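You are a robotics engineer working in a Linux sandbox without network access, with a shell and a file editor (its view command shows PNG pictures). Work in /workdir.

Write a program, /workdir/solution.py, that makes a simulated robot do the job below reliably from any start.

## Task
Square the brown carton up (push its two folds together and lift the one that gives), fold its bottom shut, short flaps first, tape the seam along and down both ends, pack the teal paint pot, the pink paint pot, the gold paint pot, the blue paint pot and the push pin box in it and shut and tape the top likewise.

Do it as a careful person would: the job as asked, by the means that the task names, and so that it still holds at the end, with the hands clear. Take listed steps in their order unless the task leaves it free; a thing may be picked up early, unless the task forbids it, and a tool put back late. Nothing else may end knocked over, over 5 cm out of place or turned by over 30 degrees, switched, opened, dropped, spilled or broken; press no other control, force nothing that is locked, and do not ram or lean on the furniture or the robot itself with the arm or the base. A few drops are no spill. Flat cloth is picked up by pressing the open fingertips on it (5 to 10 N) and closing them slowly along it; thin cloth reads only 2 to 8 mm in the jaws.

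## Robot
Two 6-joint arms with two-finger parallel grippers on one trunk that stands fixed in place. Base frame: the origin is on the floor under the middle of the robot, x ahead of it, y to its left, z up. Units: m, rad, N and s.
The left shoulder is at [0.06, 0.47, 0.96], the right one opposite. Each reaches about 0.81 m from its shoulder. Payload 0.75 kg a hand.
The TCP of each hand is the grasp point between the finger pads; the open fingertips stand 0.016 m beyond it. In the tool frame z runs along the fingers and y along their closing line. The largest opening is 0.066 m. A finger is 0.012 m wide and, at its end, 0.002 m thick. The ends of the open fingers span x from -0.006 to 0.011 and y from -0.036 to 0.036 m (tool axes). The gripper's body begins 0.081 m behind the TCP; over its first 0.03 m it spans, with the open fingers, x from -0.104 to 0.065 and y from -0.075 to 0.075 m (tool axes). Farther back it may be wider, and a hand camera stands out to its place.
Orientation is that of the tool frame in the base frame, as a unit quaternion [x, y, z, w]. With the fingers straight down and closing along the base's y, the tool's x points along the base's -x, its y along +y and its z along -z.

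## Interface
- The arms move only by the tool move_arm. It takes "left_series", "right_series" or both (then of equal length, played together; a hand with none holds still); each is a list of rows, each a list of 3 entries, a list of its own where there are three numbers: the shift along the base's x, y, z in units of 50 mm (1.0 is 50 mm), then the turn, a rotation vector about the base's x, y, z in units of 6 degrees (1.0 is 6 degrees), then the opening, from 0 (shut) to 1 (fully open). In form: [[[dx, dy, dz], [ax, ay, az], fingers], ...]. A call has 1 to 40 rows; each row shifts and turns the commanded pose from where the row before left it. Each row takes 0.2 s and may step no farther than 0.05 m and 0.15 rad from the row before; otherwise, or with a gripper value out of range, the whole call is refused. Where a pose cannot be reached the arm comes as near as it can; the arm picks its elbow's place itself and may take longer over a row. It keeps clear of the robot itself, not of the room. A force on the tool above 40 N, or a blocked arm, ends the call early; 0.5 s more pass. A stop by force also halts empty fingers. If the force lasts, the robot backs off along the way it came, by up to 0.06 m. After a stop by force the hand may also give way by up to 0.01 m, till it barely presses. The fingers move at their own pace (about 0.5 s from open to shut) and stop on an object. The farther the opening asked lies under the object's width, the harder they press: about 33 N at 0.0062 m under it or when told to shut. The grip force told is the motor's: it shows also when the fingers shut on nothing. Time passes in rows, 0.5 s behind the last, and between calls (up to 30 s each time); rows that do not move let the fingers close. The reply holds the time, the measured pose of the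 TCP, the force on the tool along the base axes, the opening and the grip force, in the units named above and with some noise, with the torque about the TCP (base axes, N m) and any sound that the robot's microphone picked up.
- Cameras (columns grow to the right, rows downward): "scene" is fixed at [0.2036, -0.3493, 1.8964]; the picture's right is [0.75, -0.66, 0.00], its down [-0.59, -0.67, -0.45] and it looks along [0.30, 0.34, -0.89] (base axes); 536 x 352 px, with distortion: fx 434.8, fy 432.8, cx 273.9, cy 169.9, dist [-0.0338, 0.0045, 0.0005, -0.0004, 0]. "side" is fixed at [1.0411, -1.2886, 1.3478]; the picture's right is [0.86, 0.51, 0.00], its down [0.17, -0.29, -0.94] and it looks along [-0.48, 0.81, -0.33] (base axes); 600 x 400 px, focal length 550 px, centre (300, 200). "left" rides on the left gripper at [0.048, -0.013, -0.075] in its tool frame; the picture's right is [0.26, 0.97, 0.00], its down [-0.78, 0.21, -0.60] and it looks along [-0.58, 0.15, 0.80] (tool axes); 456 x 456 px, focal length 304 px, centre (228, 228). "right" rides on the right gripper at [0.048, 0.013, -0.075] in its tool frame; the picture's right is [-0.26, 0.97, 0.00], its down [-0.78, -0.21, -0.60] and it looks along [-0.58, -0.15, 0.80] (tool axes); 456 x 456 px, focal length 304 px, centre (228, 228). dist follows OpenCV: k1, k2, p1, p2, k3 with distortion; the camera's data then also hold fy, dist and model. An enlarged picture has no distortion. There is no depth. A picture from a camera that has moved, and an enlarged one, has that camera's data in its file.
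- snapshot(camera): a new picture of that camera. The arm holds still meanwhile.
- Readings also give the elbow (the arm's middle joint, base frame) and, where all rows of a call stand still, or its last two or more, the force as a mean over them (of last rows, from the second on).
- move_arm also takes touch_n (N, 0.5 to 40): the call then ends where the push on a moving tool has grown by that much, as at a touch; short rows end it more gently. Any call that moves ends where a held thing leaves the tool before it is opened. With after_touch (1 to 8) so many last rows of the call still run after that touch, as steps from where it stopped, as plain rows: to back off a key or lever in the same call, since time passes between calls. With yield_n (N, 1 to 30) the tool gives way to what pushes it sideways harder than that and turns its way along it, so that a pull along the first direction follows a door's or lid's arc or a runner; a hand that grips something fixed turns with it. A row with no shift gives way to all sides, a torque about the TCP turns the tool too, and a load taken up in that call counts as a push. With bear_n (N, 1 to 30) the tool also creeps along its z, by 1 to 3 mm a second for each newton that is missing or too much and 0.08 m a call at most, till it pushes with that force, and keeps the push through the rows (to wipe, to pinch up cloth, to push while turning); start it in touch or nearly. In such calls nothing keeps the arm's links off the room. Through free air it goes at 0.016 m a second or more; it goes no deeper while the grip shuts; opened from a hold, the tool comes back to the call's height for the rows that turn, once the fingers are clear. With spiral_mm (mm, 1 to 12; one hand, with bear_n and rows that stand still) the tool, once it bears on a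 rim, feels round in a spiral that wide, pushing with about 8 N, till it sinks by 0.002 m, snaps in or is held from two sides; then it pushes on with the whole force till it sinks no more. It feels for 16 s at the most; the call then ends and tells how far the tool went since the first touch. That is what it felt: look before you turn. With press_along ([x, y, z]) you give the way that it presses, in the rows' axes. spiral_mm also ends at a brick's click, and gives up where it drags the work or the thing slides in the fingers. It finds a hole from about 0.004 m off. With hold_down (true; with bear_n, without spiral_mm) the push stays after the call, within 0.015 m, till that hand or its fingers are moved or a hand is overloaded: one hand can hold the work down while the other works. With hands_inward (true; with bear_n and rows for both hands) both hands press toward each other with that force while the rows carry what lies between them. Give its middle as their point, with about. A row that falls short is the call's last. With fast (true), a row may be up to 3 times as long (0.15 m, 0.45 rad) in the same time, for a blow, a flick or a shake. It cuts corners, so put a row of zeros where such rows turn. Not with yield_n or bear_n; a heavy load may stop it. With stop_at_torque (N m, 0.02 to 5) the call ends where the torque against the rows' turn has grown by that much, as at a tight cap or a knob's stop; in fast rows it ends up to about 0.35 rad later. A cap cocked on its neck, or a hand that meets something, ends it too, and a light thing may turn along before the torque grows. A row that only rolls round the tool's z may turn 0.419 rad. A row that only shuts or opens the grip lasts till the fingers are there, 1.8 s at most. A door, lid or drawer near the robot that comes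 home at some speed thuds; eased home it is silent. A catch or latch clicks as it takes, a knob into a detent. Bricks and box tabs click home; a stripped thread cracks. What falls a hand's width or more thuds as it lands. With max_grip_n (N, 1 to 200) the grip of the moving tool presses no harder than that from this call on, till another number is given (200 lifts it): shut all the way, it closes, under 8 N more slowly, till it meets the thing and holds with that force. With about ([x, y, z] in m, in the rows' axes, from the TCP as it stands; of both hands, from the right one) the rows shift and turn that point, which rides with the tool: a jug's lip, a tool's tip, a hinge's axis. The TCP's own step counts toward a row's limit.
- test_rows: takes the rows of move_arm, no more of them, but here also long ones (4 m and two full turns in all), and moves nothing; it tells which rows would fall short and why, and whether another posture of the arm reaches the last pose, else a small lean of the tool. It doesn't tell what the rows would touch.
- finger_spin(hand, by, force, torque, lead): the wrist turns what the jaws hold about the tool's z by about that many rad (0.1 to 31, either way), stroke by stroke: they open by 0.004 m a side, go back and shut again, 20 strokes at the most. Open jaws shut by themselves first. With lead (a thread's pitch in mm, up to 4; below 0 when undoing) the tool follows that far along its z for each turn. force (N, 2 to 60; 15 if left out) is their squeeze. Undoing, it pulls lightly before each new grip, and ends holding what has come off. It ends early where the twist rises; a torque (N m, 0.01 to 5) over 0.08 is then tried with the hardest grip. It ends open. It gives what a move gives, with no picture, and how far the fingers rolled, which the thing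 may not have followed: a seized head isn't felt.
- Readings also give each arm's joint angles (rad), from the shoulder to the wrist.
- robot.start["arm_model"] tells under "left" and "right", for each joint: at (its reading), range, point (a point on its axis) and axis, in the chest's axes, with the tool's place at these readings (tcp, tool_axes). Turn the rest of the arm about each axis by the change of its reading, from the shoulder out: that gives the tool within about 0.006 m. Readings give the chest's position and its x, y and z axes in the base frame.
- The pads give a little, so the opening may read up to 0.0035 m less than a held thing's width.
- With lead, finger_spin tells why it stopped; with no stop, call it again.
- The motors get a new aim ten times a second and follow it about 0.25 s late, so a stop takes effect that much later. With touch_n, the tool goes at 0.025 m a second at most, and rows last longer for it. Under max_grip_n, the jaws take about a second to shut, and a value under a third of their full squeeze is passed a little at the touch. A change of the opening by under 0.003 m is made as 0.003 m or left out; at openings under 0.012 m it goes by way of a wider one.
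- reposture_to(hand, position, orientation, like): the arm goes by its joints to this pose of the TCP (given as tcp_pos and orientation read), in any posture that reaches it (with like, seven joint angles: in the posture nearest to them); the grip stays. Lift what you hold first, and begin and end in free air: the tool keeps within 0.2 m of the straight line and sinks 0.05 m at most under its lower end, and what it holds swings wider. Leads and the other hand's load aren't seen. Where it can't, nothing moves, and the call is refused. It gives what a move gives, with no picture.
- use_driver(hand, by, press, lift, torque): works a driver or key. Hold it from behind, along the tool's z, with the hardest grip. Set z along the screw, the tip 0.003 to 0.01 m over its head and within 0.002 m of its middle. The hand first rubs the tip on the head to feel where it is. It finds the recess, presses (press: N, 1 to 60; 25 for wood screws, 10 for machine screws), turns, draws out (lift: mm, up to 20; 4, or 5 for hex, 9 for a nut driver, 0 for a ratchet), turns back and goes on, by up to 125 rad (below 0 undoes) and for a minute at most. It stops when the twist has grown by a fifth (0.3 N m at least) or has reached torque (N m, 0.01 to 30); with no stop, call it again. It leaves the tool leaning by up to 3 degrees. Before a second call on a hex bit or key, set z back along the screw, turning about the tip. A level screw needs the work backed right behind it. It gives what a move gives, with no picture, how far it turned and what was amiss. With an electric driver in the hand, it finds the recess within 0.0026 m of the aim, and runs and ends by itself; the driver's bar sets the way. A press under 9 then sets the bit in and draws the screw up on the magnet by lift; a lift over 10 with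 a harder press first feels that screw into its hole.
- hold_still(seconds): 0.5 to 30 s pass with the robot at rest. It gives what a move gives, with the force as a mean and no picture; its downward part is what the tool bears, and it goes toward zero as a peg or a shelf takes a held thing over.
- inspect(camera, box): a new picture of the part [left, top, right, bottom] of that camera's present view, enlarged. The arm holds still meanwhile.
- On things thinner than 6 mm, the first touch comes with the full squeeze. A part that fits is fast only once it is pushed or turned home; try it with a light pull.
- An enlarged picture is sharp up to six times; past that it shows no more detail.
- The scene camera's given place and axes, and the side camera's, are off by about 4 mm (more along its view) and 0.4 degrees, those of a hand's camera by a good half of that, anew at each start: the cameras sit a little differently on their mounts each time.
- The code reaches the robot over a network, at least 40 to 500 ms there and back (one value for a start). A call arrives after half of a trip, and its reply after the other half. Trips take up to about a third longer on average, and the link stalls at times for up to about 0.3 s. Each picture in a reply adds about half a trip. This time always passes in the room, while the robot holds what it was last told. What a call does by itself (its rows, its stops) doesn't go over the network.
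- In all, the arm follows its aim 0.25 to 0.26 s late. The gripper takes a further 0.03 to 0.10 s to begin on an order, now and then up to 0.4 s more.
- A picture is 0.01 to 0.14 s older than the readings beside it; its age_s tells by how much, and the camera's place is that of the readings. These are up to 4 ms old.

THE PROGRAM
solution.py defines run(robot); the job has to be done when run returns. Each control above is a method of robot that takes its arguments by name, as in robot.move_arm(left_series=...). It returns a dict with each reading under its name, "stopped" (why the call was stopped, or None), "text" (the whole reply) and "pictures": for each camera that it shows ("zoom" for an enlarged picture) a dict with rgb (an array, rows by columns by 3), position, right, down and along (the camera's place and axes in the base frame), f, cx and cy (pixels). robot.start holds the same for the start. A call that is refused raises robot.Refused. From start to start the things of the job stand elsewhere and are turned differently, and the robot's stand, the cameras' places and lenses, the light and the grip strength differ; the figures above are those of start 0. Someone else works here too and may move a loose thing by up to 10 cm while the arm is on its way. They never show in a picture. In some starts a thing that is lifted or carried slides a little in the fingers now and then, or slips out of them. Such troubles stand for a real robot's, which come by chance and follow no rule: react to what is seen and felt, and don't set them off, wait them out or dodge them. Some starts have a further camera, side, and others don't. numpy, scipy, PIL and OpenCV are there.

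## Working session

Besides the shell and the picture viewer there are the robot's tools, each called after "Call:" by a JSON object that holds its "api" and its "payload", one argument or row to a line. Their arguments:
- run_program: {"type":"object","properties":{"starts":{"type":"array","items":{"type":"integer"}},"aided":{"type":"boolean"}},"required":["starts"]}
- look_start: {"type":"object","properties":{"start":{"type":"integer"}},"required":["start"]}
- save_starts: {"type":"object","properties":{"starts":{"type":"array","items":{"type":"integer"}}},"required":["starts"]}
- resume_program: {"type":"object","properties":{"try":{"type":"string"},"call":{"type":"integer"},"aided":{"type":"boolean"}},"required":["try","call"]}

Start 0 reads:
clock: 0.0
left_tcp_pos: [0.4652, 0.3248, 0.982]
left_orientation: [0.002, 1.0, 0.004, -0.01]
left_wrist_force: [0.3, 0.0, 0.5]
left_wrist_torque: [0.01, 0.04, 0.0]
left_width: 0.066
left_grip_force: 0.1
left_joint angles: [0.344, 0.276, 0.0, 1.464, 0.0, 1.424, 0.34]
left_elbow: [0.1909, 0.423, 1.232]
right_tcp_pos: [0.3508, -0.6861, 1.0131]
right_orientation: [0.002, 1.0, 0.008, -0.011]
right_wrist_force: [0.1, 0.0, -0.1]
right_wrist_torque: [0.0, 0.0, -0.02]
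right_width: 0.066
right_grip_force: 0.0
right_joint angles: [-0.639, 0.038, 0.0, 1.682, 0.0, 1.447, -0.637]
right_elbow: [0.1169, -0.5119, 1.258]
chest position: [-0.0001, -0.0, 0.96]
chest axes: [[1.0, 0.0, 0.0], [0.0, 1.0, 0.0], [0.0, 0.0, 1.0]]
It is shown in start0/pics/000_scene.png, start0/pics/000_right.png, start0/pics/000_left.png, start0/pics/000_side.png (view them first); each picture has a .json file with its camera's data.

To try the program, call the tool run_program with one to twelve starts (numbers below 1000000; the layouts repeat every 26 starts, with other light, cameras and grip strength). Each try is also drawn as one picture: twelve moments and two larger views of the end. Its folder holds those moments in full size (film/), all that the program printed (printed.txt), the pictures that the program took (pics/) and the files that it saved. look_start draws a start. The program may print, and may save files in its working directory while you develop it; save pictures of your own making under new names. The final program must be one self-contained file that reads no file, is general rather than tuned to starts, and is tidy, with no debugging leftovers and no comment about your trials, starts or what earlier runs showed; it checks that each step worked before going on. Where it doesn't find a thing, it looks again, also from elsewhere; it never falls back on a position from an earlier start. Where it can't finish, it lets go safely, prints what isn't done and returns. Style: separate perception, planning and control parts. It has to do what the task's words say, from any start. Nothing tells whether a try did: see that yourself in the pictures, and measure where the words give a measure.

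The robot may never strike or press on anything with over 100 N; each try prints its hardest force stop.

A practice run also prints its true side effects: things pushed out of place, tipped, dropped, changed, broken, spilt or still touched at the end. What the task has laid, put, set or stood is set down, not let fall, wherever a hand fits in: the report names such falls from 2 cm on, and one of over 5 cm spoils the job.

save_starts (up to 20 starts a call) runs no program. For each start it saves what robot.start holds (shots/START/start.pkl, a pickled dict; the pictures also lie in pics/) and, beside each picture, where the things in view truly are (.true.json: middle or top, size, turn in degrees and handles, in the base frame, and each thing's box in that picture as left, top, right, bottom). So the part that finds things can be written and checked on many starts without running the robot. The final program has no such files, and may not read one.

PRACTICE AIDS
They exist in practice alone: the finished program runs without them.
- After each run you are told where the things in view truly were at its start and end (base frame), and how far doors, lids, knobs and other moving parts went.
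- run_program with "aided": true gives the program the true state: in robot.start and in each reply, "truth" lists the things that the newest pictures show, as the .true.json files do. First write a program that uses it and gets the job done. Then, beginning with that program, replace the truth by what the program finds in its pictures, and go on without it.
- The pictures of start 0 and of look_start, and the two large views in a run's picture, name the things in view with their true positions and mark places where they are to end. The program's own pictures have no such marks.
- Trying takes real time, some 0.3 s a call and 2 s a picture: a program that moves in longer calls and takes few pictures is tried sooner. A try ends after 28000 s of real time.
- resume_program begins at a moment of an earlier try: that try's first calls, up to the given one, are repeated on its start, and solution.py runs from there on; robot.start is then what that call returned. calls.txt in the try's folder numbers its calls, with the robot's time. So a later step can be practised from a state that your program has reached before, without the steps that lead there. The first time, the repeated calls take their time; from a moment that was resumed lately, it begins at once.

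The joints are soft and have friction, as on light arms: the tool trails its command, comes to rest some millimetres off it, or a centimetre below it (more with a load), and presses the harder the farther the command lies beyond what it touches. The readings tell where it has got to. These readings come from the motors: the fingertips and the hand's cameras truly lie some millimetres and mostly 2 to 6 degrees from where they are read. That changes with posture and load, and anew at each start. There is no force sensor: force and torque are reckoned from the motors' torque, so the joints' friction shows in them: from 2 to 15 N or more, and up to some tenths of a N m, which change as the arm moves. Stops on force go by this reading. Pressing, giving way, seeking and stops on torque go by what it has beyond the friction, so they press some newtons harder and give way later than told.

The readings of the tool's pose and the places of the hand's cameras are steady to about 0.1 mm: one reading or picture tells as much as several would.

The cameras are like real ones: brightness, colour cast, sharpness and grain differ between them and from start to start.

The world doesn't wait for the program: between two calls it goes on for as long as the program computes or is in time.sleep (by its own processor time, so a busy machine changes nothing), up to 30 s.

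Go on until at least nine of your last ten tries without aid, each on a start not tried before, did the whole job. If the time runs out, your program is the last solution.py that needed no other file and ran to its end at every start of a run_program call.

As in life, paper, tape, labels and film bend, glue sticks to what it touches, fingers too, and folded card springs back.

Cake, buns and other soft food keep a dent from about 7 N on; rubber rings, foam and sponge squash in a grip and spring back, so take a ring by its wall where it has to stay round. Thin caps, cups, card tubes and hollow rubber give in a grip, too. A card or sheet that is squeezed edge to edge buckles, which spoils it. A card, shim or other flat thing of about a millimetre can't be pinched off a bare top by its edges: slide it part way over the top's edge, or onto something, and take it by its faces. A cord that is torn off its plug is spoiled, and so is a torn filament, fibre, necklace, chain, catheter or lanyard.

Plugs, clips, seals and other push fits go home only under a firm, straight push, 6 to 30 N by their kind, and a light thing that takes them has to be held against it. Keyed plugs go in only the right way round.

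```bash
cd /workdir; ls -laR . | head -60; cat start0/pics/*.json | head -150; nproc; free -g; python3 -V
```

```text
.:
total 16
drwxr-xr-x  4 agent agent 4096 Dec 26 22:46 .
drwxr-xr-x 22 root  root  4096 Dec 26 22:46 ..
drwxr-xr-x  2 agent agent 4096 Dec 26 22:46 pics
drwxr-xr-x  3 agent agent 4096 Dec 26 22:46 start0

./pics:
total 8
drwxr-xr-x 2 agent agent 4096 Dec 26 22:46 .
drwxr-xr-x 4 agent agent 4096 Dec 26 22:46 ..

./start0:
total 12
drwxr-xr-x 3 agent agent 4096 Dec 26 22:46 .
drwxr-xr-x 4 agent agent 4096 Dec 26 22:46 ..
drwxr-xr-x 2 agent agent 4096 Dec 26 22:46 pics

./start0/pics:
total 1296
drwxr-xr-x 2 agent agent   4096 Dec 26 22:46 .
drwxr-xr-x 3 agent agent   4096 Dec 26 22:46 ..
-rw-r--r-- 1 agent agent    197 Jan  1  1970 000_left.json
-rw-r--r-- 1 agent agent 305942 Jan  1  1970 000_left.png
-rw-r--r-- 1 agent agent    200 Jan  1  1970 000_right.json
-rw-r--r-- 1 agent agent 277830 Jan  1  1970 000_right.png
-rw-r--r-- 1 agent agent    277 Jan  1  1970 000_scene.json
-rw-r--r-- 1 agent agent 317580 Jan  1  1970 000_scene.png
-rw-r--r-- 1 agent agent    196 Jan  1  1970 000_side.json
-rw-r--r-- 1 agent agent 396220 Jan  1  1970 000_side.png
{"position": [0.4189, 0.3119, 1.0586], "right": [-0.2516, 0.9677, 0.0145], "down": [0.7891, 0.1965, 0.5821], "along": [0.5604, 0.158, -0.8131], "f": 304.1, "cx": 228.0, "cy": 228.0, "age_s": 0.033}{"position": [0.3054, -0.6748, 1.0894], "right": [0.2607, 0.9654, 0.0105], "down": [0.7875, -0.2188, 0.5762], "along": [0.5585, -0.1419, -0.8173], "f": 304.1, "cx": 228.0, "cy": 228.0, "age_s": 0.029}{"position": [0.2036, -0.3493, 1.8964], "right": [0.7509, -0.6604, 0.0], "down": [-0.5891, -0.6698, -0.4519], "along": [0.2985, 0.3394, -0.892], "f": 434.8, "cx": 273.9, "cy": 169.9, "fy": 432.8, "dist": [-0.0338, 0.0045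, 0.0005, -0.0004, 0], "model": "radial", "age_s": 0.042}{"position": [1.0411, -1.2886, 1.3478], "right": [0.8593, 0.5115, 0.0], "down": [0.1707, -0.2867, -0.9427], "along": [-0.4822, 0.81, -0.3337], "f": 549.5, "cx": 300.0, "cy": 200.0, "age_s": 0.028}2
               total        used        free      shared  buff/cache   available
Mem:               3           0           3           0           0           3
Swap:              0           0           0
Python 3.13.15
```

View /workdir/start0/pics/000_scene.png

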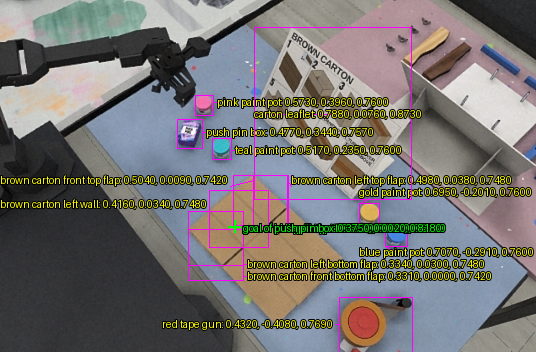

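View /workdir/start0/pics/000_side.png

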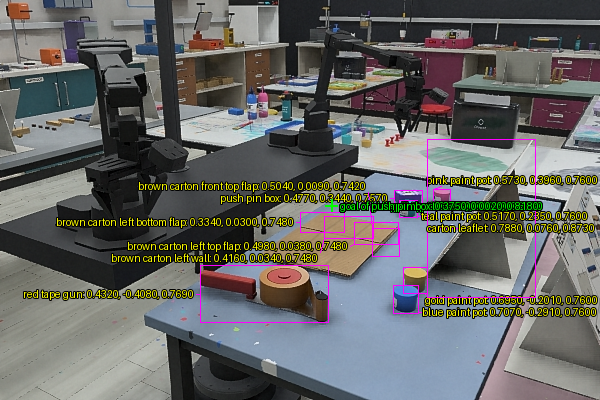

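View /workdir/start0/pics/000_left.png

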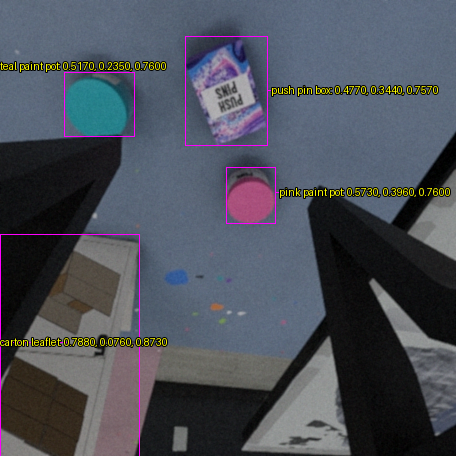

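View /workdir/start0/pics/000_right.png

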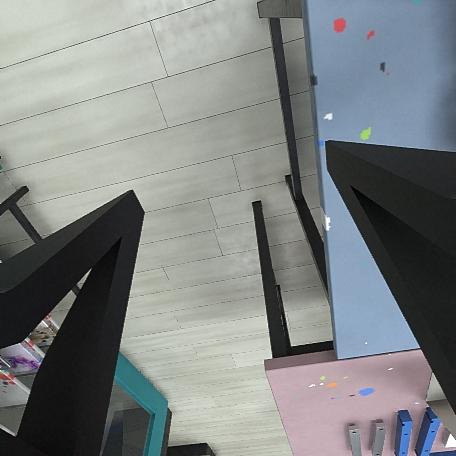

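Call:
{"api": "save_starts", "payload": {
  "starts": [0,1,2,3,4,5,6,7,8,9,10,11,12,13,14,15,16,17,18,19]
}}

```text
shots/0: start.pkl, pics/000_scene.true.json, pics/000_right.true.json, pics/000_left.true.json, pics/000_side.true.json
shots/1: start.pkl, pics/000_scene.true.json, pics/000_right.true.json, pics/000_left.true.json, pics/000_side.true.json
shots/2: start.pkl, pics/000_scene.true.json, pics/000_right.true.json, pics/000_left.true.json, pics/000_side.true.json
shots/3: start.pkl, pics/000_scene.true.json, pics/000_right.true.json, pics/000_left.true.json, pics/000_side.true.json
shots/4: start.pkl, pics/000_scene.true.json, pics/000_right.true.json, pics/000_left.true.json, pics/000_side.true.json
shots/5: start.pkl, pics/000_scene.true.json, pics/000_right.true.json, pics/000_left.true.json, pics/000_side.true.json
shots/6: start.pkl, pics/000_scene.true.json, pics/000_right.true.json, pics/000_left.true.json, pics/000_side.true.json
shots/7: start.pkl, pics/000_scene.true.json, pics/000_right.true.json, pics/000_left.true.json, pics/000_side.true.json
shots/8: start.pkl, pics/000_scene.true.json, pics/000_right.true.json, pics/000_left.true.json, pics/000_side.true.json
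shots/9: start.pkl, pics/000_scene.true.json, pics/000_right.true.json, pics/000_left.true.json, pics/000_side.true.json
shots/10: start.pkl, pics/000_scene.true.json, pics/000_right.true.json, pics/000_left.true.json, pics/000_side.true.json
shots/11: start.pkl, pics/000_scene.true.json, pics/000_right.true.json, pics/000_left.true.json, pics/000_side.true.json
shots/12: start.pkl, pics/000_scene.true.json, pics/000_right.true.json, pics/000_left.true.json, pics/000_side.true.json
shots/13: start.pkl, pics/000_scene.true.json, pics/000_right.true.json, pics/000_left.true.json, pics/000_side.true.json
shots/14: start.pkl, pics/000_scene.true.json, pics/000_right.true.json, pics/000_left.true.json, pics/000_side.true.json
shots/15: start.pkl, pics/000_scene.true.json, pics/000_right.true.json, pics/000_left.true.json, pics/000_side.true.json
shots/16: start.pkl, pics/000_scene.true.json, pics/000_right.true.json, pics/000_left.true.json, pics/000_side.true.json
shots/17: start.pkl, pics/000_scene.true.json, pics/000_right.true.json, pics/000_left.true.json, pics/000_side.true.json
shots/18: start.pkl, pics/000_scene.true.json, pics/000_right.true.json, pics/000_left.true.json, pics/000_side.true.json
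shots/19: start.pkl, pics/000_scene.true.json, pics/000_right.true.json, pics/000_left.true.json, pics/000_side.true.json
```

Call:
{"api": "save_starts", "payload": {
  "starts": [20,21,22,23,24,25,26,27,28,29,30,31]
}}

```text
shots/20: start.pkl, pics/000_scene.true.json, pics/000_right.true.json, pics/000_left.true.json, pics/000_side.true.json
shots/21: start.pkl, pics/000_scene.true.json, pics/000_right.true.json, pics/000_left.true.json, pics/000_side.true.json
shots/22: start.pkl, pics/000_scene.true.json, pics/000_right.true.json, pics/000_left.true.json, pics/000_side.true.json
shots/23: start.pkl, pics/000_scene.true.json, pics/000_right.true.json, pics/000_left.true.json, pics/000_side.true.json
shots/24: start.pkl, pics/000_scene.true.json, pics/000_right.true.json, pics/000_left.true.json, pics/000_side.true.json
shots/25: start.pkl, pics/000_scene.true.json, pics/000_right.true.json, pics/000_left.true.json, pics/000_side.true.json
shots/26: start.pkl, pics/000_scene.true.json, pics/000_right.true.json, pics/000_left.true.json, pics/000_side.true.json
shots/27: start.pkl, pics/000_scene.true.json, pics/000_right.true.json, pics/000_left.true.json, pics/000_side.true.json
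shots/28: start.pkl, pics/000_scene.true.json, pics/000_right.true.json, pics/000_left.true.json, pics/000_side.true.json
shots/29: start.pkl, pics/000_scene.true.json, pics/000_right.true.json, pics/000_left.true.json, pics/000_side.true.json
shots/30: start.pkl, pics/000_scene.true.json, pics/000_right.true.json, pics/000_left.true.json, pics/000_side.true.json
shots/31: start.pkl, pics/000_scene.true.json, pics/000_right.true.json, pics/000_left.true.json, pics/000_side.true.json
```

```bash
cd /workdir; ls -R shots/0; cat shots/0/pics/000_scene.true.json; echo; python3 -c "
import pickle
d=pickle.load(open('shots/0/start.pkl','rb'))
for k,v in d.items():
    if k=='pictures':
        for c,p in v.items(): print(c,{kk:(vv if kk!='rgb' else vv.shape) for kk,vv in p.items()})
    else: print(k,v)
"; pip list 2>/dev/null
```

```text
shots/0:
pics
start.pkl

shots/0/pics:
000_left.json
000_left.png
000_left.true.json
000_right.json
000_right.png
000_right.true.json
000_scene.json
000_scene.png
000_scene.true.json
000_side.json
000_side.png
000_side.true.json
{"time_s": 0.0, "things": [{"name": "teal paint pot", "centre": [0.517, 0.235, 0.76], "size": [0.051, 0.051, 0.04], "yaw": -48.0, "tilt": 0, "foot_top_z": [0.74, 0.78], "box": [212, 138, 231, 159]}, {"name": "brown carton inside", "top": [0.375, 0.002, 0.818], "size": [0.198, 0.138], "yaw": -87.0}, {"name": "pink paint pot", "centre": [0.573, 0.396, 0.76], "size": [0.051, 0.051, 0.04], "yaw": -60.0, "tilt": 0, "foot_top_z": [0.74, 0.78], "box": [195, 95, 213, 115]}, {"name": "gold paint pot", "centre": [0.695, -0.201, 0.76], "size": [0.051, 0.051, 0.04], "yaw": -109.0, "tilt": 0, "foot_top_z": [0.74, 0.78], "box": [359, 203, 379, 225]}, {"name": "blue paint pot", "centre": [0.707, -0.291, 0.76], "size": [0.051, 0.051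, 0.04], "yaw": -93.0, "tilt": 0, "foot_top_z": [0.74, 0.78], "box": [385, 224, 407, 246]}, {"name": "push pin box", "centre": [0.477, 0.344, 0.757], "size": [0.05, 0.075, 0.034], "yaw": -54.0, "tilt": 0, "foot_top_z": [0.74, 0.774], "box": [177, 119, 202, 148]}, {"name": "brown carton left top flap", "centre": [0.498, 0.038, 0.748], "handles": [[0.528, 0.04, 0.748]], "moves": "turns", "axis": [-0.05, 1.0, -0.03], "pivot": [0.46, 0.037, 0.748], "now": 0.0, "shut_open": [90.0, 0.0], "box": [233, 175, 287, 225]}, {"name": "brown carton left wall", "centre": [0.416, 0.034, 0.748], "moves": "turns", "axis": [-1.0, -0.05, 0.0], "pivot": [0.42, -0.041, 0.749], "now": 2.0, "shut_open": [90.0, 0.0], "box": [209, 190, 268, 247]}, {"name": "red tape gun", "centre": [0.432, -0.408, 0.769], "size": [0.307, 0.125, 0.058], "yaw": 11.0, "tilt": 0, "foot_top_z": [0.74, 0.798], "handles": [[0.344, -0.443, 0.769]], "box": [339, 297, 412, 354]}, {"name": "brown carton left bottom flap", "centre": [0.334, 0.03, 0.748], "handles": [[0.305, 0.005, 0.749]], "moves": "turns", "axis": [0.05, -1.0, 0.03], "pivot": [0.372, 0.032, 0.748], "now": 0.0, "shut_open": [90.0, 0.0], "box": [188, 211, 243, 265]}, {"name": "brown carton front top flap", "centre": [0.504, 0.009, 0.742], "handles": [[0.533, 0.01, 0.742]], "moves": "turns", "axis": [0.05, -1.0, 0.0], "pivot": [0.466, 0.007, 0.742], "now": 0.0, "shut_open": [90.0, 0.0], "box": [253, 175, 288, 225]}, {"name": "brown carton front bottom flap", "centre": [0.331, 0.0, 0.742], "handles": [[0.3, 0.033, 0.742]], "moves": "turns", "axis": [-0.05, 1.0, 0.0], "pivot": [0.369, 0.002, 0.742], "now": 0.0, "shut_open": [90.0, 0.0], "box": [188, 229, 243, 280]}, {"name": "carton leaflet", "centre": [0.788, 0.076, 0.873], "size": [0.42, 0.193, 0.265], "yaw": -88.0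, "tilt": 0, "foot_top_z": [0.74, 1.005], "box": [254, 27, 411, 199]}]}
stopped None
text clock: 0.0
left_tcp_pos: [0.4652, 0.3248, 0.982]
left_orientation: [0.002, 1.0, 0.004, -0.01]
left_wrist_force: [0.3, 0.0, 0.5]
left_wrist_torque: [0.01, 0.04, 0.0]
left_width: 0.066
left_grip_force: 0.1
left_joint angles: [0.344, 0.276, 0.0, 1.464, 0.0, 1.424, 0.34]
left_elbow: [0.1909, 0.423, 1.232]
right_tcp_pos: [0.3508, -0.6861, 1.0131]
right_orientation: [0.002, 1.0, 0.008, -0.011]
right_wrist_force: [0.1, 0.0, -0.1]
right_wrist_torque: [0.0, 0.0, -0.02]
right_width: 0.066
right_grip_force: 0.0
right_joint angles: [-0.639, 0.038, 0.0, 1.682, 0.0, 1.447, -0.637]
right_elbow: [0.1169, -0.5119, 1.258]
chest position: [-0.0001, -0.0, 0.96]
chest axes: [[1.0, 0.0, 0.0], [0.0, 1.0, 0.0], [0.0, 0.0, 1.0]]
clock 0.0
left_tcp_pos [0.4652, 0.3248, 0.982]
left_orientation [0.002, 1.0, 0.004, -0.01]
left_wrist_force [0.3, 0.0, 0.5]
left_wrist_torque [0.01, 0.04, 0.0]
left_width 0.066
left_grip_force 0.1
left_joint angles [0.344, 0.276, 0.0, 1.464, 0.0, 1.424, 0.34]
left_elbow [0.1909, 0.423, 1.232]
right_tcp_pos [0.3508, -0.6861, 1.0131]
right_orientation [0.002, 1.0, 0.008, -0.011]
right_wrist_force [0.1, 0.0, -0.1]
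right_wrist_torque [0.0, 0.0, -0.02]
right_width 0.066
right_grip_force 0.0
right_joint angles [-0.639, 0.038, 0.0, 1.682, 0.0, 1.447, -0.637]
right_elbow [0.1169, -0.5119, 1.258]
chest position [-0.0001, -0.0, 0.96]
chest axes [[1.0, 0.0, 0.0], [0.0, 1.0, 0.0], [0.0, 0.0, 1.0]]
scene {'position': array([ 0.2036, -0.3493,  1.8964]), 'right': array([ 0.7509, -0.6604,  0.    ]), 'down': array([-0.5891, -0.6698, -0.4519]), 'along': array([ 0.2985,  0.3394, -0.892 ]), 'f': 434.8, 'cx': 273.9, 'cy': 169.9, 'fy': 432.8, 'dist': array([-0.0338,  0.0045,  0.0005, -0.0004,  0.    ]), 'model': 'radial', 'age_s': 0.042, 'rgb': (352, 536, 3)}
right {'position': array([ 0.3054, -0.6748,  1.0894]), 'right': array([0.2607, 0.9654, 0.0105]), 'down': array([ 0.7875, -0.2188,  0.5762]), 'along': array([ 0.5585, -0.1419, -0.8173]), 'f': 304.1, 'cx': 228.0, 'cy': 228.0, 'age_s': 0.029, 'rgb': (456, 456, 3)}
left {'position': array([0.4189, 0.3119, 1.0586]), 'right': array([-0.2516,  0.9677,  0.0145]), 'down': array([0.7891, 0.1965, 0.5821]), 'along': array([ 0.5604,  0.158 , -0.8131]), 'f': 304.1, 'cx': 228.0, 'cy': 228.0, 'age_s': 0.033, 'rgb': (456, 456, 3)}
side {'position': array([ 1.0411, -1.2886,  1.3478]), 'right': array([0.8593, 0.5115, 0.    ]), 'down': array([ 0.1707, -0.2867, -0.9427]), 'along': array([-0.4822,  0.81  , -0.3337]), 'f': 549.5, 'cx': 300.0, 'cy': 200.0, 'age_s': 0.028, 'rgb': (400, 600, 3)}
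arm_model {'left': {'at': [0.34453, 0.27646, 0.0, 1.46398, -0.0007, 1.42384, 0.34086], 'range': [[-3.05433, 3.05433], [-1.81514, 1.22173], [0.0, 0.0], [0.03491, 3.10669], [-3.05433, 3.05433], [-1.8326, 2.19911], [-3.05433, 3.05433]], 'point': [[0.06, 0.47, -0.048], [0.06, 0.47, 0.0], [0.06, 0.47, 0.0], [0.191, 0.423, 0.2724], [0.3765, 0.3564, 0.2386], [0.4693, 0.3231, 0.2217], [0.4671, 0.324, 0.117]], 'axis': [[0.0, 0.0, -1.0], [0.3377, 0.9412, 0.0], [0.0, 0.0, 0.0], [0.3377, 0.9412, 0.0], [-0.9277, 0.3329, 0.1687], [0.3379, 0.9412, 0.0008], [0.021, -0.0084, 0.9997]], 'slides': [False, False, False, False, False, False, False], 'tcp': [0.4652, 0.3248, 0.022], 'tool_axes': [[-0.9998, 0.0029, 0.0202], [0.0031, 1.0, 0.0083], [-0.0202, 0.0084, -0.9998]]}, 'right': {'at': [-0.63914, 0.03787, 0.0, 1.68267, -0.00017, 1.44758, -0.63652], 'range': [[-3.05433, 3.05433], [-1.81514, 1.22173], [0.0, 0.0], [0.03491, 3.10669], [-3.05433, 3.05433], [-1.8326, 2.19911], [-3.05433, 3.05433]], 'point': [[0.06, -0.47, -0.0481], [0.06, -0.47, 0.0], [0.06, -0.47, 0.0], [0.1169, -0.5123, 0.2975], [0.2756, -0.6302, 0.2677], [0.3549, -0.6892, 0.2528], [0.3527, -0.6876, 0.1481]], 'axis': [[0.0, 0.0, 1.0], [0.5966, 0.8026, 0.0], [0.0, 0.0, 0.0], [0.5966, 0.8026, 0.0], [0.7936, -0.5899, -0.1491], [0.5965, 0.8026, -0.0002], [-0.0213, 0.0156, -0.9997]], 'slides': [False, False, False, False, False, False, False], 'tcp': [0.3508, -0.6861, 0.0531], 'tool_axes': [[-0.9998, 0.0034, 0.0206], [0.0037, 0.9999, 0.0156], [-0.0205, 0.0156, -0.9997]]}}
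```

```bash
cd /workdir; mkdir -p tools view; cat > tools/mont.py <<'E'
import sys,pickle,numpy as np,cv2
def mont(ims,cols):
    h=max(i.shape[0] for i in ims); w=max(i.shape[1] for i in ims)
    rows=(len(ims)+cols-1)//cols
    o=np.zeros((rows*h,cols*w,3),np.uint8)
    for k,i in enumerate(ims):
        o[(k//cols)*h:(k//cols)*h+i.shape[0],(k%cols)*w:(k%cols)*w+i.shape[1]]=i
    return o
if __name__=='__main__':
    cam=sys.argv[1]; ims=[]
    for s in range(int(sys.argv[2]),int(sys.argv[3])):
        d=pickle.load(open(f'shots/{s}/start.pkl','rb'))
        if cam in d['pictures']:
            im=d['pictures'][cam]['rgb'][:,:,::-1].copy()
            cv2.putText(im,str(s),(5,25),0,0.9,(0,255,255),2)
            ims.append(im)
    cv2.imwrite('view/m.png',mont(ims,int(sys.argv[4]) if len(sys.argv)>4 else 3))
E
python3 tools/mont.py scene 0 12 3; cp view/m.png view/m1.png;  python3 tools/mont.py scene 12 27 3
python3 - <<'E'
import json,pickle,numpy as np
for s in range(32):
    d=pickle.load(open(f'shots/{s}/start.pkl','rb'))
    T={}
    for c in d['pictures']:
        for t in json.load(open(f'shots/{s}/pics/000_{c}.true.json'))['things']: T[t['name']]=t
    print('==',s,list(d['pictures']),d['pictures']['scene']['position'],d['chest position'],d['left_tcp_pos'],d['right_tcp_pos'])
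    for n,t in T.items():
        if 'flap' in n: continue
        print('   ',n,t.get('centre',t.get('top')),t.get('size'),t.get('yaw'),t.get('pivot',''),t.get('handles',''))
    if s==5: break
E
```

```text
== 0 ['scene', 'right', 'left', 'side'] [ 0.2036 -0.3493  1.8964] [-0.0001, -0.0, 0.96] [0.4652, 0.3248, 0.982] [0.3508, -0.6861, 1.0131]
    teal paint pot [0.517, 0.235, 0.76] [0.051, 0.051, 0.04] -48.0  
    brown carton inside [0.375, 0.002, 0.818] [0.198, 0.138] -87.0  
    pink paint pot [0.573, 0.396, 0.76] [0.051, 0.051, 0.04] -60.0  
    gold paint pot [0.695, -0.201, 0.76] [0.051, 0.051, 0.04] -109.0  
    blue paint pot [0.707, -0.291, 0.76] [0.051, 0.051, 0.04] -93.0  
    push pin box [0.477, 0.344, 0.757] [0.05, 0.075, 0.034] -54.0  
    brown carton left wall [0.416, 0.034, 0.748] None None [0.42, -0.041, 0.749] 
    red tape gun [0.432, -0.408, 0.769] [0.307, 0.125, 0.058] 11.0  [[0.344, -0.443, 0.769]]
    carton leaflet [0.788, 0.076, 0.873] [0.42, 0.193, 0.265] -88.0  
== 1 ['scene', 'right', 'left', 'side'] [ 0.064  -0.31    2.2425] [0.0, 0.0, 0.9601] [0.3418, 0.2415, 1.0471] [0.3609, -0.6732, 1.0565]
    brown carton [0.448, 0.084, 0.742] [0.21, 0.096, 0.004] -84.0  
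    teal paint pot [0.639, 0.237, 0.76] [0.051, 0.051, 0.04] -64.0  
    brown carton inside [0.406, 0.079, 0.818] [0.198, 0.138] -84.0  
    pink paint pot [0.718, 0.363, 0.76] [0.051, 0.051, 0.04] -105.0  
    gold paint pot [0.565, -0.28, 0.76] [0.051, 0.051, 0.04] -73.0  
    blue paint pot [0.672, -0.277, 0.76] [0.051, 0.051, 0.04] -100.0  
    push pin box [0.477, 0.373, 0.757] [0.05, 0.075, 0.034] -91.0  
    brown carton left wall [0.445, 0.114, 0.748] None None [0.453, 0.039, 0.749] 
    brown carton back wall [0.464, -0.065, 0.751] None None [0.475, -0.17, 0.749] 
== 2 ['scene', 'right', 'left', 'side'] [0.2997 0.0176 1.8024] [0.0, 0.0001, 0.9599] [0.3342, 0.2519, 1.0187] [0.3442, -0.0734, 1.0086]
    brown carton [0.451, 0.098, 0.742] [0.21, 0.096, 0.004] -80.0  
    teal paint pot [0.704, 0.212, 0.76] [0.051, 0.051, 0.04] -116.0  
    brown carton inside [0.409, 0.091, 0.818] [0.198, 0.138] -80.0  
    pink paint pot [0.598, 0.367, 0.76] [0.051, 0.051, 0.04] -60.0  
    gold paint pot [0.68, -0.13, 0.76] [0.051, 0.051, 0.04] -95.0  
    blue paint pot [0.653, -0.289, 0.76] [0.051, 0.051, 0.04] -70.0  
    push pin box [0.525, 0.275, 0.757] [0.05, 0.075, 0.034] -87.0  
    brown carton back wall [0.477, -0.05, 0.751] None None [0.495, -0.153, 0.749] 
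    brown carton right wall [0.482, -0.079, 0.744] None None [0.469, -0.005, 0.743] 
    brown carton left wall [0.445, 0.128, 0.748] None None [0.458, 0.054, 0.749] 
== 3 ['scene', 'right', 'left', 'side'] [0.1126 0.123  2.1296] [-0.0, -0.0, 0.9599] [0.3536, 0.2231, 0.9926] [0.2812, -0.0626, 1.053]
    teal paint pot [0.613, 0.225, 0.76] [0.051, 0.051, 0.04] -90.0  
    brown carton inside [0.401, 0.143, 0.818] [0.198, 0.138] -117.0  
    pink paint pot [0.617, 0.343, 0.76] [0.051, 0.051, 0.04] -94.0  
    gold paint pot [0.48, -0.281, 0.76] [0.051, 0.051, 0.04] -126.0  
    blue paint pot [0.655, -0.269, 0.76] [0.051, 0.051, 0.04] -120.0  
    push pin box [0.441, 0.373, 0.757] [0.05, 0.075, 0.034] -86.0  
    brown carton left wall [0.452, 0.15, 0.748] None None [0.417, 0.083, 0.749] 
    brown carton right wall [0.356, -0.037, 0.744] None None [0.39, 0.03, 0.743] 
    brown carton back wall [0.369, -0.01, 0.751] None None [0.321, -0.103, 0.749] 
== 4 ['scene', 'right', 'left', 'side'] [-0.0042 -0.0172  2.1115] [-0.0, -0.0001, 0.96] [0.365, 0.2042, 1.0271] [0.3274, -0.1338, 1.0326]
    brown carton [0.463, 0.092, 0.742] [0.21, 0.096, 0.004] -93.0  
    teal paint pot [0.59, 0.215, 0.76] [0.051, 0.051, 0.04] -79.0  
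    brown carton inside [0.421, 0.095, 0.818] [0.198, 0.138] -93.0  
    pink paint pot [0.61, 0.322, 0.76] [0.051, 0.051, 0.04] -102.0  
    gold paint pot [0.499, -0.312, 0.76] [0.051, 0.051, 0.04] -84.0  
    blue paint pot [0.743, -0.344, 0.76] [0.051, 0.051, 0.04] -105.0  
    push pin box [0.463, 0.29, 0.757] [0.05, 0.075, 0.034] -90.0  
    brown carton left wall [0.464, 0.123, 0.748] None None [0.461, 0.048, 0.749] 
    brown carton back wall [0.455, -0.057, 0.751] None None [0.45, -0.162, 0.749] 
== 5 ['scene', 'right', 'left', 'side'] [ 0.117  -0.1285  1.9171] [0.0001, 0.0, 0.96] [0.3774, 0.2353, 1.0274] [0.4258, -0.7584, 1.0024]
    brown carton [0.475, 0.01, 0.742] [0.21, 0.096, 0.004] -105.0  
    teal paint pot [0.556, 0.215, 0.76] [0.051, 0.051, 0.04] -73.0  
    brown carton inside [0.434, 0.021, 0.818] [0.198, 0.138] -105.0  
    pink paint pot [0.674, 0.346, 0.76] [0.051, 0.051, 0.04] -45.0  
    gold paint pot [0.657, -0.217, 0.76] [0.051, 0.051, 0.04] -73.0  
    blue paint pot [0.7, -0.296, 0.76] [0.051, 0.051, 0.04] -94.0  
    push pin box [0.381, 0.287, 0.757] [0.05, 0.075, 0.034] -58.0  
    brown carton left wall [0.483, 0.039, 0.748] None None [0.463, -0.033, 0.749] 
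    red tape gun [0.551, -0.427, 0.769] [0.307, 0.125, 0.058] 3.0  [[0.459, -0.449, 0.769]]
```

View /workdir/view/m1.png

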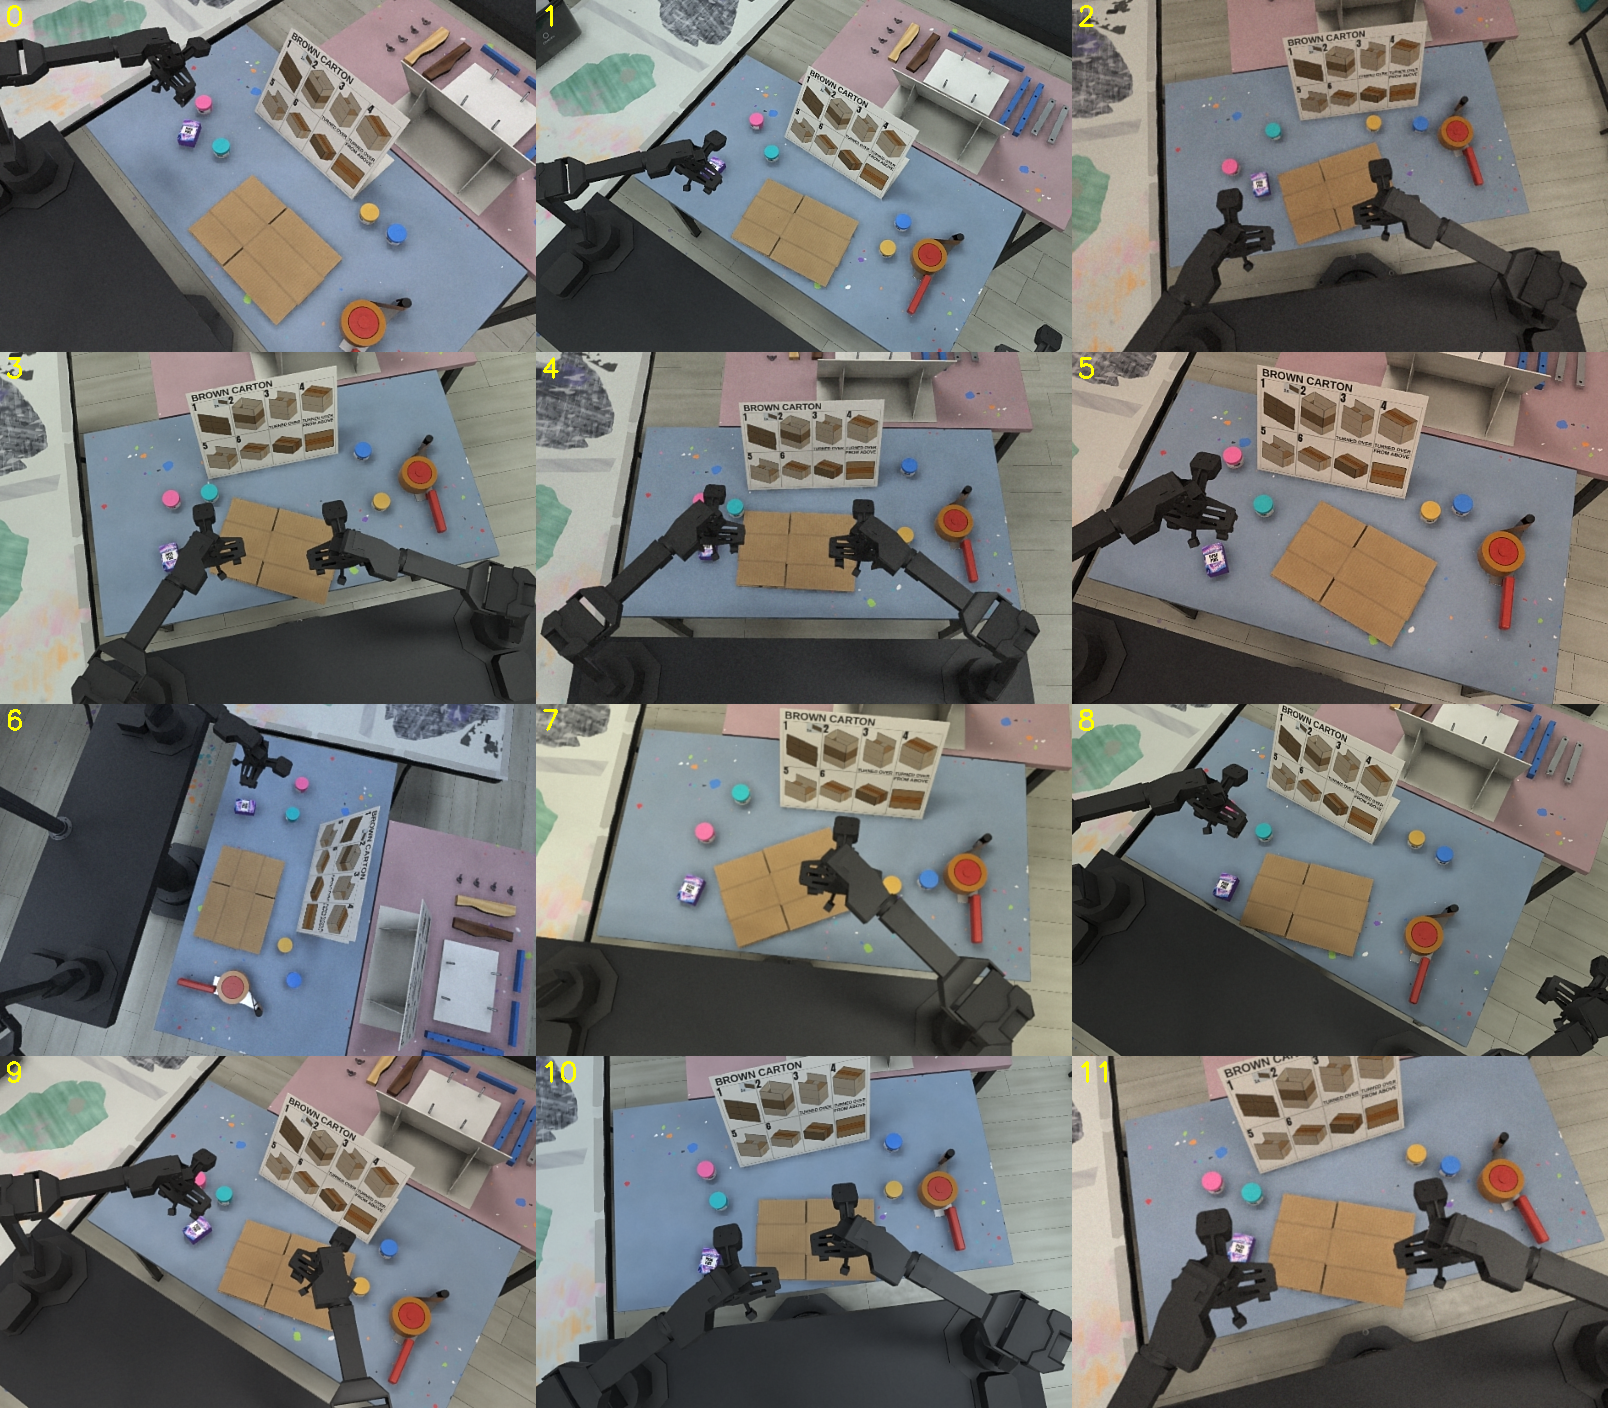

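View /workdir/view/m.png

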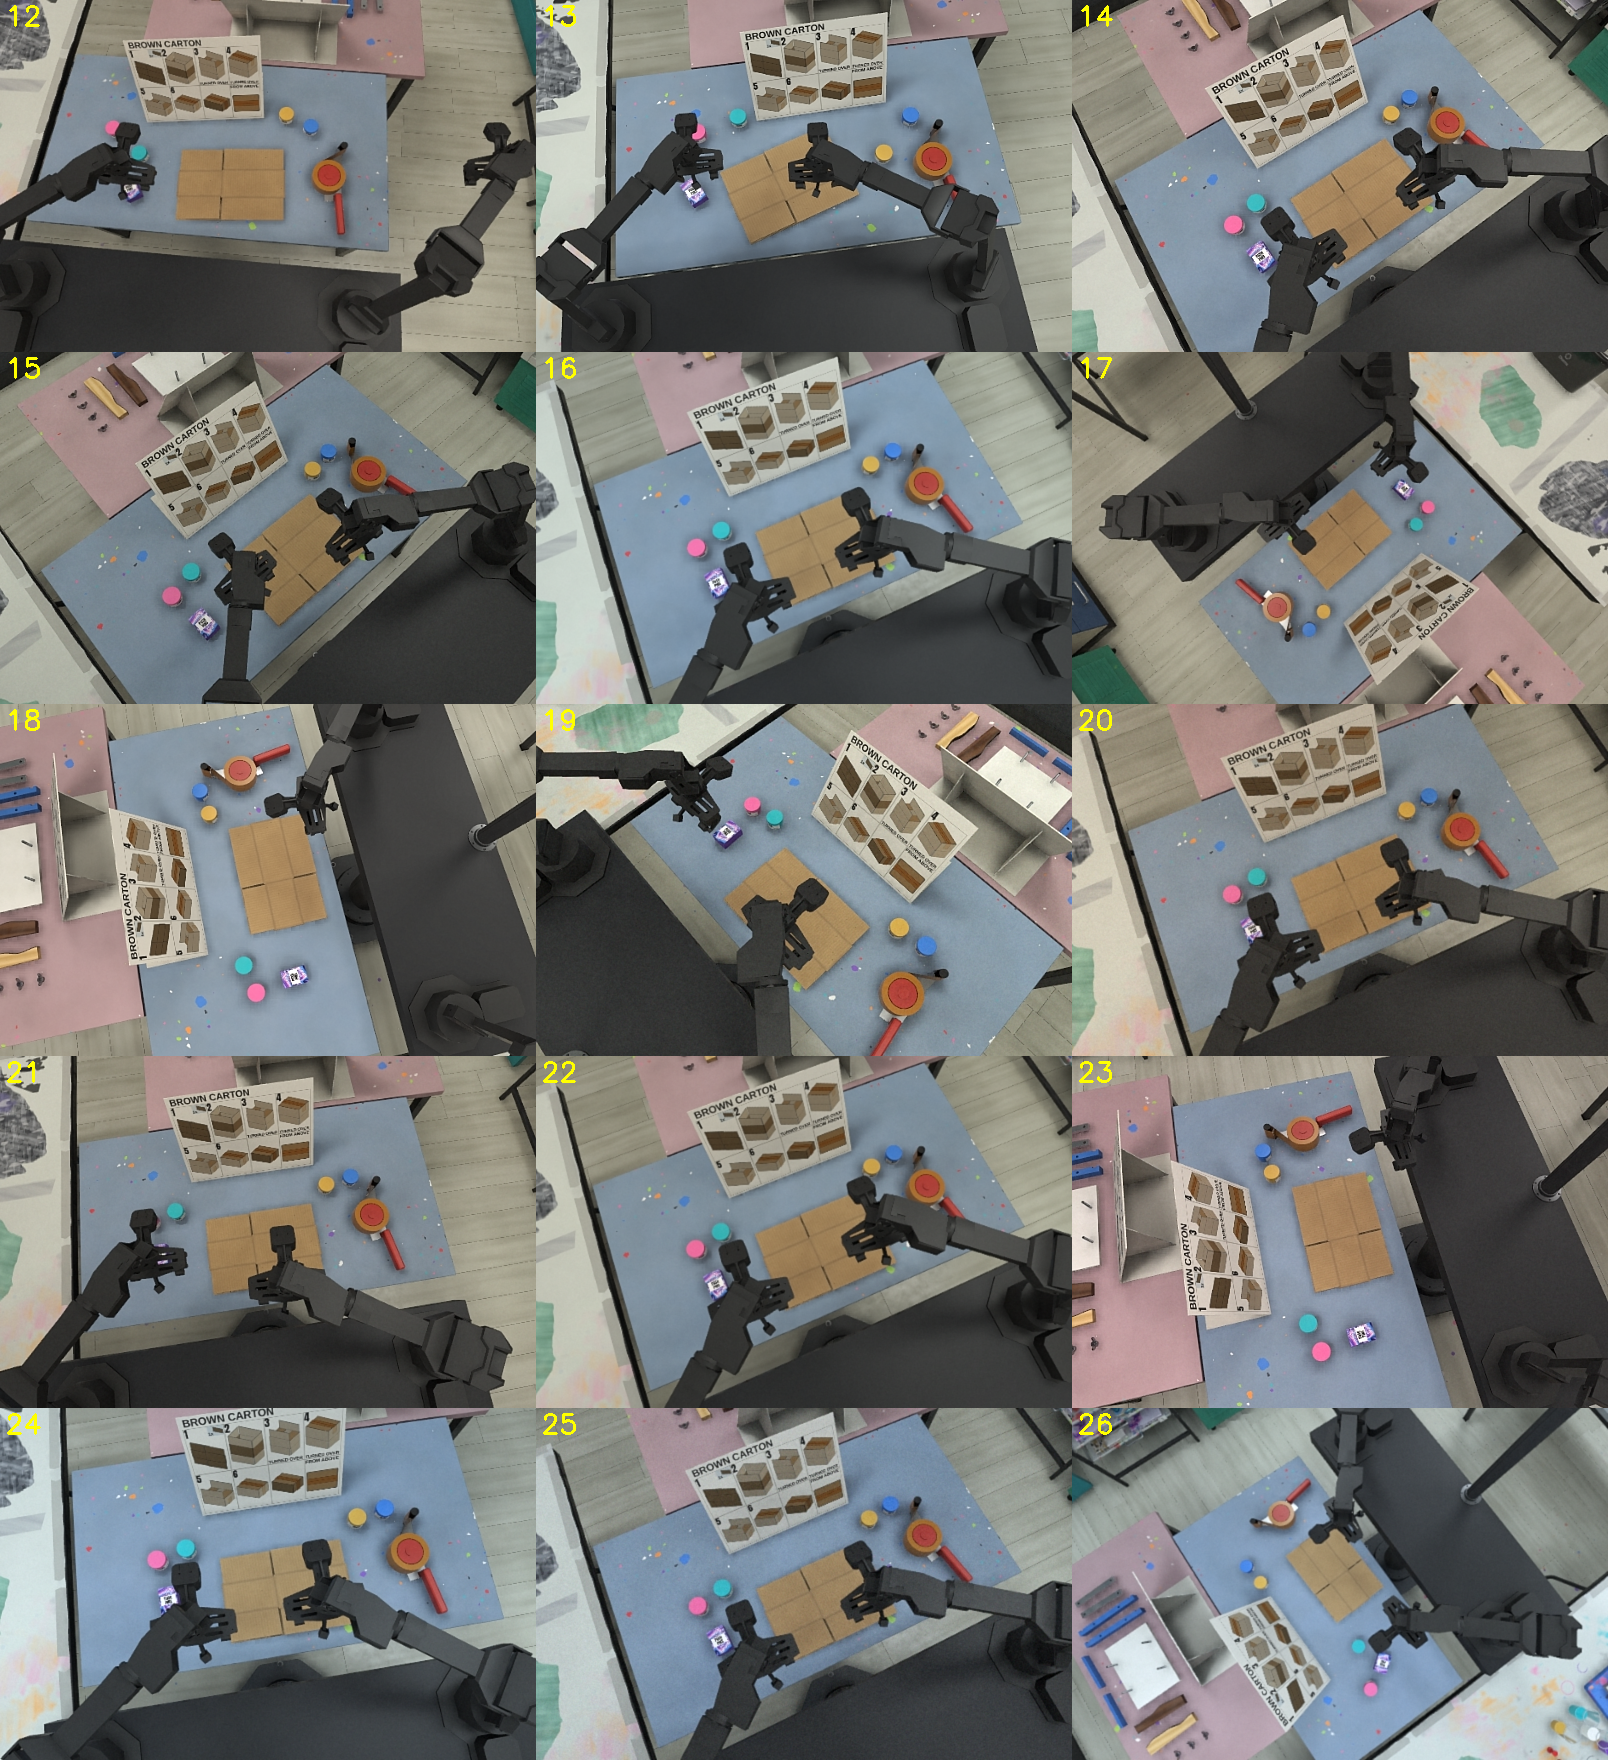

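```bash
cd /workdir; cat > solution.py <<'E'
import numpy as np
def run(robot):
    for cam,box in [('scene',[254,20,420,200]),('scene',[320,280,420,352]),('scene',[180,165,350,330]),('side',[190,240,350,340]),('side',[280,200,420,290])]:
        r=robot.inspect(camera=cam,box=box)
        print(r['text'])
        print({k:(v if k!='rgb' else v.shape) for k,v in r['pictures']['zoom'].items()})
    r=robot.move_arm(left_series=[[[0,0,0],[0,0,0],1]])
    print(r['text']); print(r.keys(), r['pictures'].keys())
    for t in r.get('truth',[]): print(t)
    print(dir(robot))
E
```

```text
(no output)
```

Call:
{"api": "run_program", "payload": {
  "starts": [0],
  "aided": true
}}

```text
start 0: the program ran to its end; ended at 4 s after 6 calls; force stops 0; side effects: none; picture: runs/003_start0/film.png
truly, at the start (base frame, m): teal paint pot middle [0.517, 0.235, 0.76], turned -48.0 degrees; brown carton inside top [0.375, 0.002, 0.818], turned -87.0 degrees; pink paint pot middle [0.573, 0.396, 0.76], turned -60.0 degrees; gold paint pot middle [0.695, -0.201, 0.76], turned -109.0 degrees; blue paint pot middle [0.707, -0.291, 0.76], turned -93.0 degrees; push pin box middle [0.477, 0.344, 0.757], turned -54.0 degrees; brown carton left top flap middle [0.498, 0.038, 0.748], turned to 0.0 degrees (shut 90.0, open 0.0); brown carton left wall middle [0.416, 0.034, 0.748], turned to 2.0 degrees (shut 90.0, open 0.0); red tape gun middle [0.432, -0.408, 0.769], turned 11.0 degrees; brown carton left bottom flap middle [0.334, 0.03, 0.748], turned to 0.0 degrees (shut 90.0, open 0.0); brown carton front top flap middle [0.504, 0.009, 0.742], turned to 0.0 degrees (shut 90.0, open 0.0); brown carton front bottom flap middle [0.331, 0.0, 0.742], turned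 to 0.0 degrees (shut 90.0, open 0.0); carton leaflet middle [0.788, 0.076, 0.873], turned -88.0 degrees
truly, at the end (base frame, m): teal paint pot middle [0.517, 0.235, 0.76], turned -48.0 degrees; brown carton inside top [0.375, 0.002, 0.818], turned -87.0 degrees; pink paint pot middle [0.573, 0.396, 0.76], turned -60.0 degrees; gold paint pot middle [0.695, -0.201, 0.76], turned -109.0 degrees; blue paint pot middle [0.707, -0.291, 0.76], turned -93.0 degrees; push pin box middle [0.477, 0.344, 0.757], turned -54.0 degrees; brown carton left top flap middle [0.498, 0.038, 0.748], turned to 0.0 degrees (shut 90.0, open 0.0); brown carton left wall middle [0.416, 0.034, 0.748], turned to 2.0 degrees (shut 90.0, open 0.0); red tape gun middle [0.432, -0.408, 0.769], turned 11.0 degrees; brown carton left bottom flap middle [0.334, 0.03, 0.748], turned to 0.0 degrees (shut 90.0, open 0.0); brown carton front top flap middle [0.504, 0.009, 0.742], turned to 0.0 degrees (shut 90.0, open 0.0); brown carton front bottom flap middle [0.331, 0.0, 0.742], turned to 0.0 degrees (shut 90.0, open 0.0); carton leaflet middle [0.788, 0.076, 0.873], turned -88.0 degrees
truly, parts that move: brown carton left top flap turns from 90 (shut) to 0 (open) degrees: 0 at the start, 0 to 0 on the way, 0 at the end; brown carton left wall turns from 90 (shut) to 0 (open) degrees: 2 at the start, 2 to 2 on the way, 2 at the end; brown carton left bottom flap turns from 90 (shut) to 0 (open) degrees: 0 at the start, 0 to 0 on the way, 0 at the end; brown carton front top flap turns from 90 (shut) to 0 (open) degrees: 0 at the start, 0 to 0 on the way, 0 at the end; brown carton front bottom flap turns from 90 (shut) to 0 (open) degrees: 0 at the start, 0 to 0 on the way, 0 at the end
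 'top': [0.375, 0.002, 0.818], 'size': [0.198, 0.138], 'yaw': -87.0}
{'name': 'pink paint pot', 'centre': [0.573, 0.396, 0.76], 'size': [0.051, 0.051, 0.04], 'yaw': -60.0, 'tilt': 0, 'foot_top_z': [0.74, 0.78]}
{'name': 'gold paint pot', 'centre': [0.695, -0.201, 0.76], 'size': [0.051, 0.051, 0.04], 'yaw': -109.0, 'tilt': 0, 'foot_top_z': [0.74, 0.78]}
{'name': 'blue paint pot', 'centre': [0.707, -0.291, 0.76], 'size': [0.051, 0.051, 0.04], 'yaw': -93.0, 'tilt': 0, 'foot_top_z': [0.74, 0.78]}
{'name': 'push pin box', 'centre': [0.477, 0.344, 0.757], 'size': [0.05, 0.075, 0.034], 'yaw': -54.0, 'tilt': 0, 'foot_top_z': [0.74, 0.774]}
{'name': 'brown carton left top flap', 'centre': [0.498, 0.038, 0.748], 'handles': [[0.528, 0.04, 0.748]], 'moves': 'turns', 'axis': [-0.05, 1.0, -0.03], 'pivot': [0.46, 0.037, 0.748], 'now': 0.0, 'shut_open': [90.0, 0.0]}
{'name': 'brown carton left wall', 'centre': [0.416, 0.034, 0.748], 'moves': 'turns', 'axis': [-1.0, -0.05, 0.0], 'pivot': [0.42, -0.041, 0.749], 'now': 2.0, 'shut_open': [90.0, 0.0]}
{'name': 'red tape gun', 'centre': [0.432, -0.408, 0.769], 'size': [0.307, 0.125, 0.058], 'yaw': 11.0, 'tilt': 0, 'foot_top_z': [0.74, 0.798], 'handles': [[0.344, -0.443, 0.769]]}
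{'name': 'brown carton left bottom flap', 'centre': [0.334, 0.03, 0.748], 'handles': [[0.305, 0.005, 0.749]], 'moves': 'turns', 'axis': [0.05, -1.0, 0.03], 'pivot': [0.372, 0.032, 0.748], 'now': 0.0, 'shut_open': [90.0, 0.0]}
{'name': 'brown carton front top flap', 'centre': [0.504, 0.009, 0.742], 'handles': [[0.533, 0.01, 0.742]], 'moves': 'turns', 'axis': [0.05, -1.0, 0.0], 'pivot': [0.466, 0.007, 0.742], 'now': 0.0, 'shut_open': [90.0, 0.0]}
{'name': 'brown carton front bottom flap', 'centre': [0.331, 0.0, 0.742], 'handles': [[0.3, 0.033, 0.742]], 'moves': 'turns', 'axis': [-0.05, 1.0, 0.0], 'pivot': [0.369, 0.002, 0.742], 'now': 0.0, 'shut_open': [90.0, 0.0]}
{'name': 'carton leaflet', 'centre': [0.788, 0.076, 0.873], 'size': [0.42, 0.193, 0.265], 'yaw': -88.0, 'tilt': 0, 'foot_top_z': [0.74, 1.005]}
['Refused', '__class__', '__delattr__', '__dict__', '__dir__', '__doc__', '__eq__', '__firstlineno__', '__format__', '__ge__', '__getattr__', '__getattribute__', '__getstate__', '__gt__', '__hash__', '__init__', '__init_subclass__', '__le__', '__lt__', '__module__', '__ne__', '__new__', '__reduce__', '__reduce_ex__', '__repr__', '__setattr__', '__sizeof__', '__static_attributes__', '__str__', '__subclasshook__', '__weakref__', '_answer', '_n', 'start']
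```

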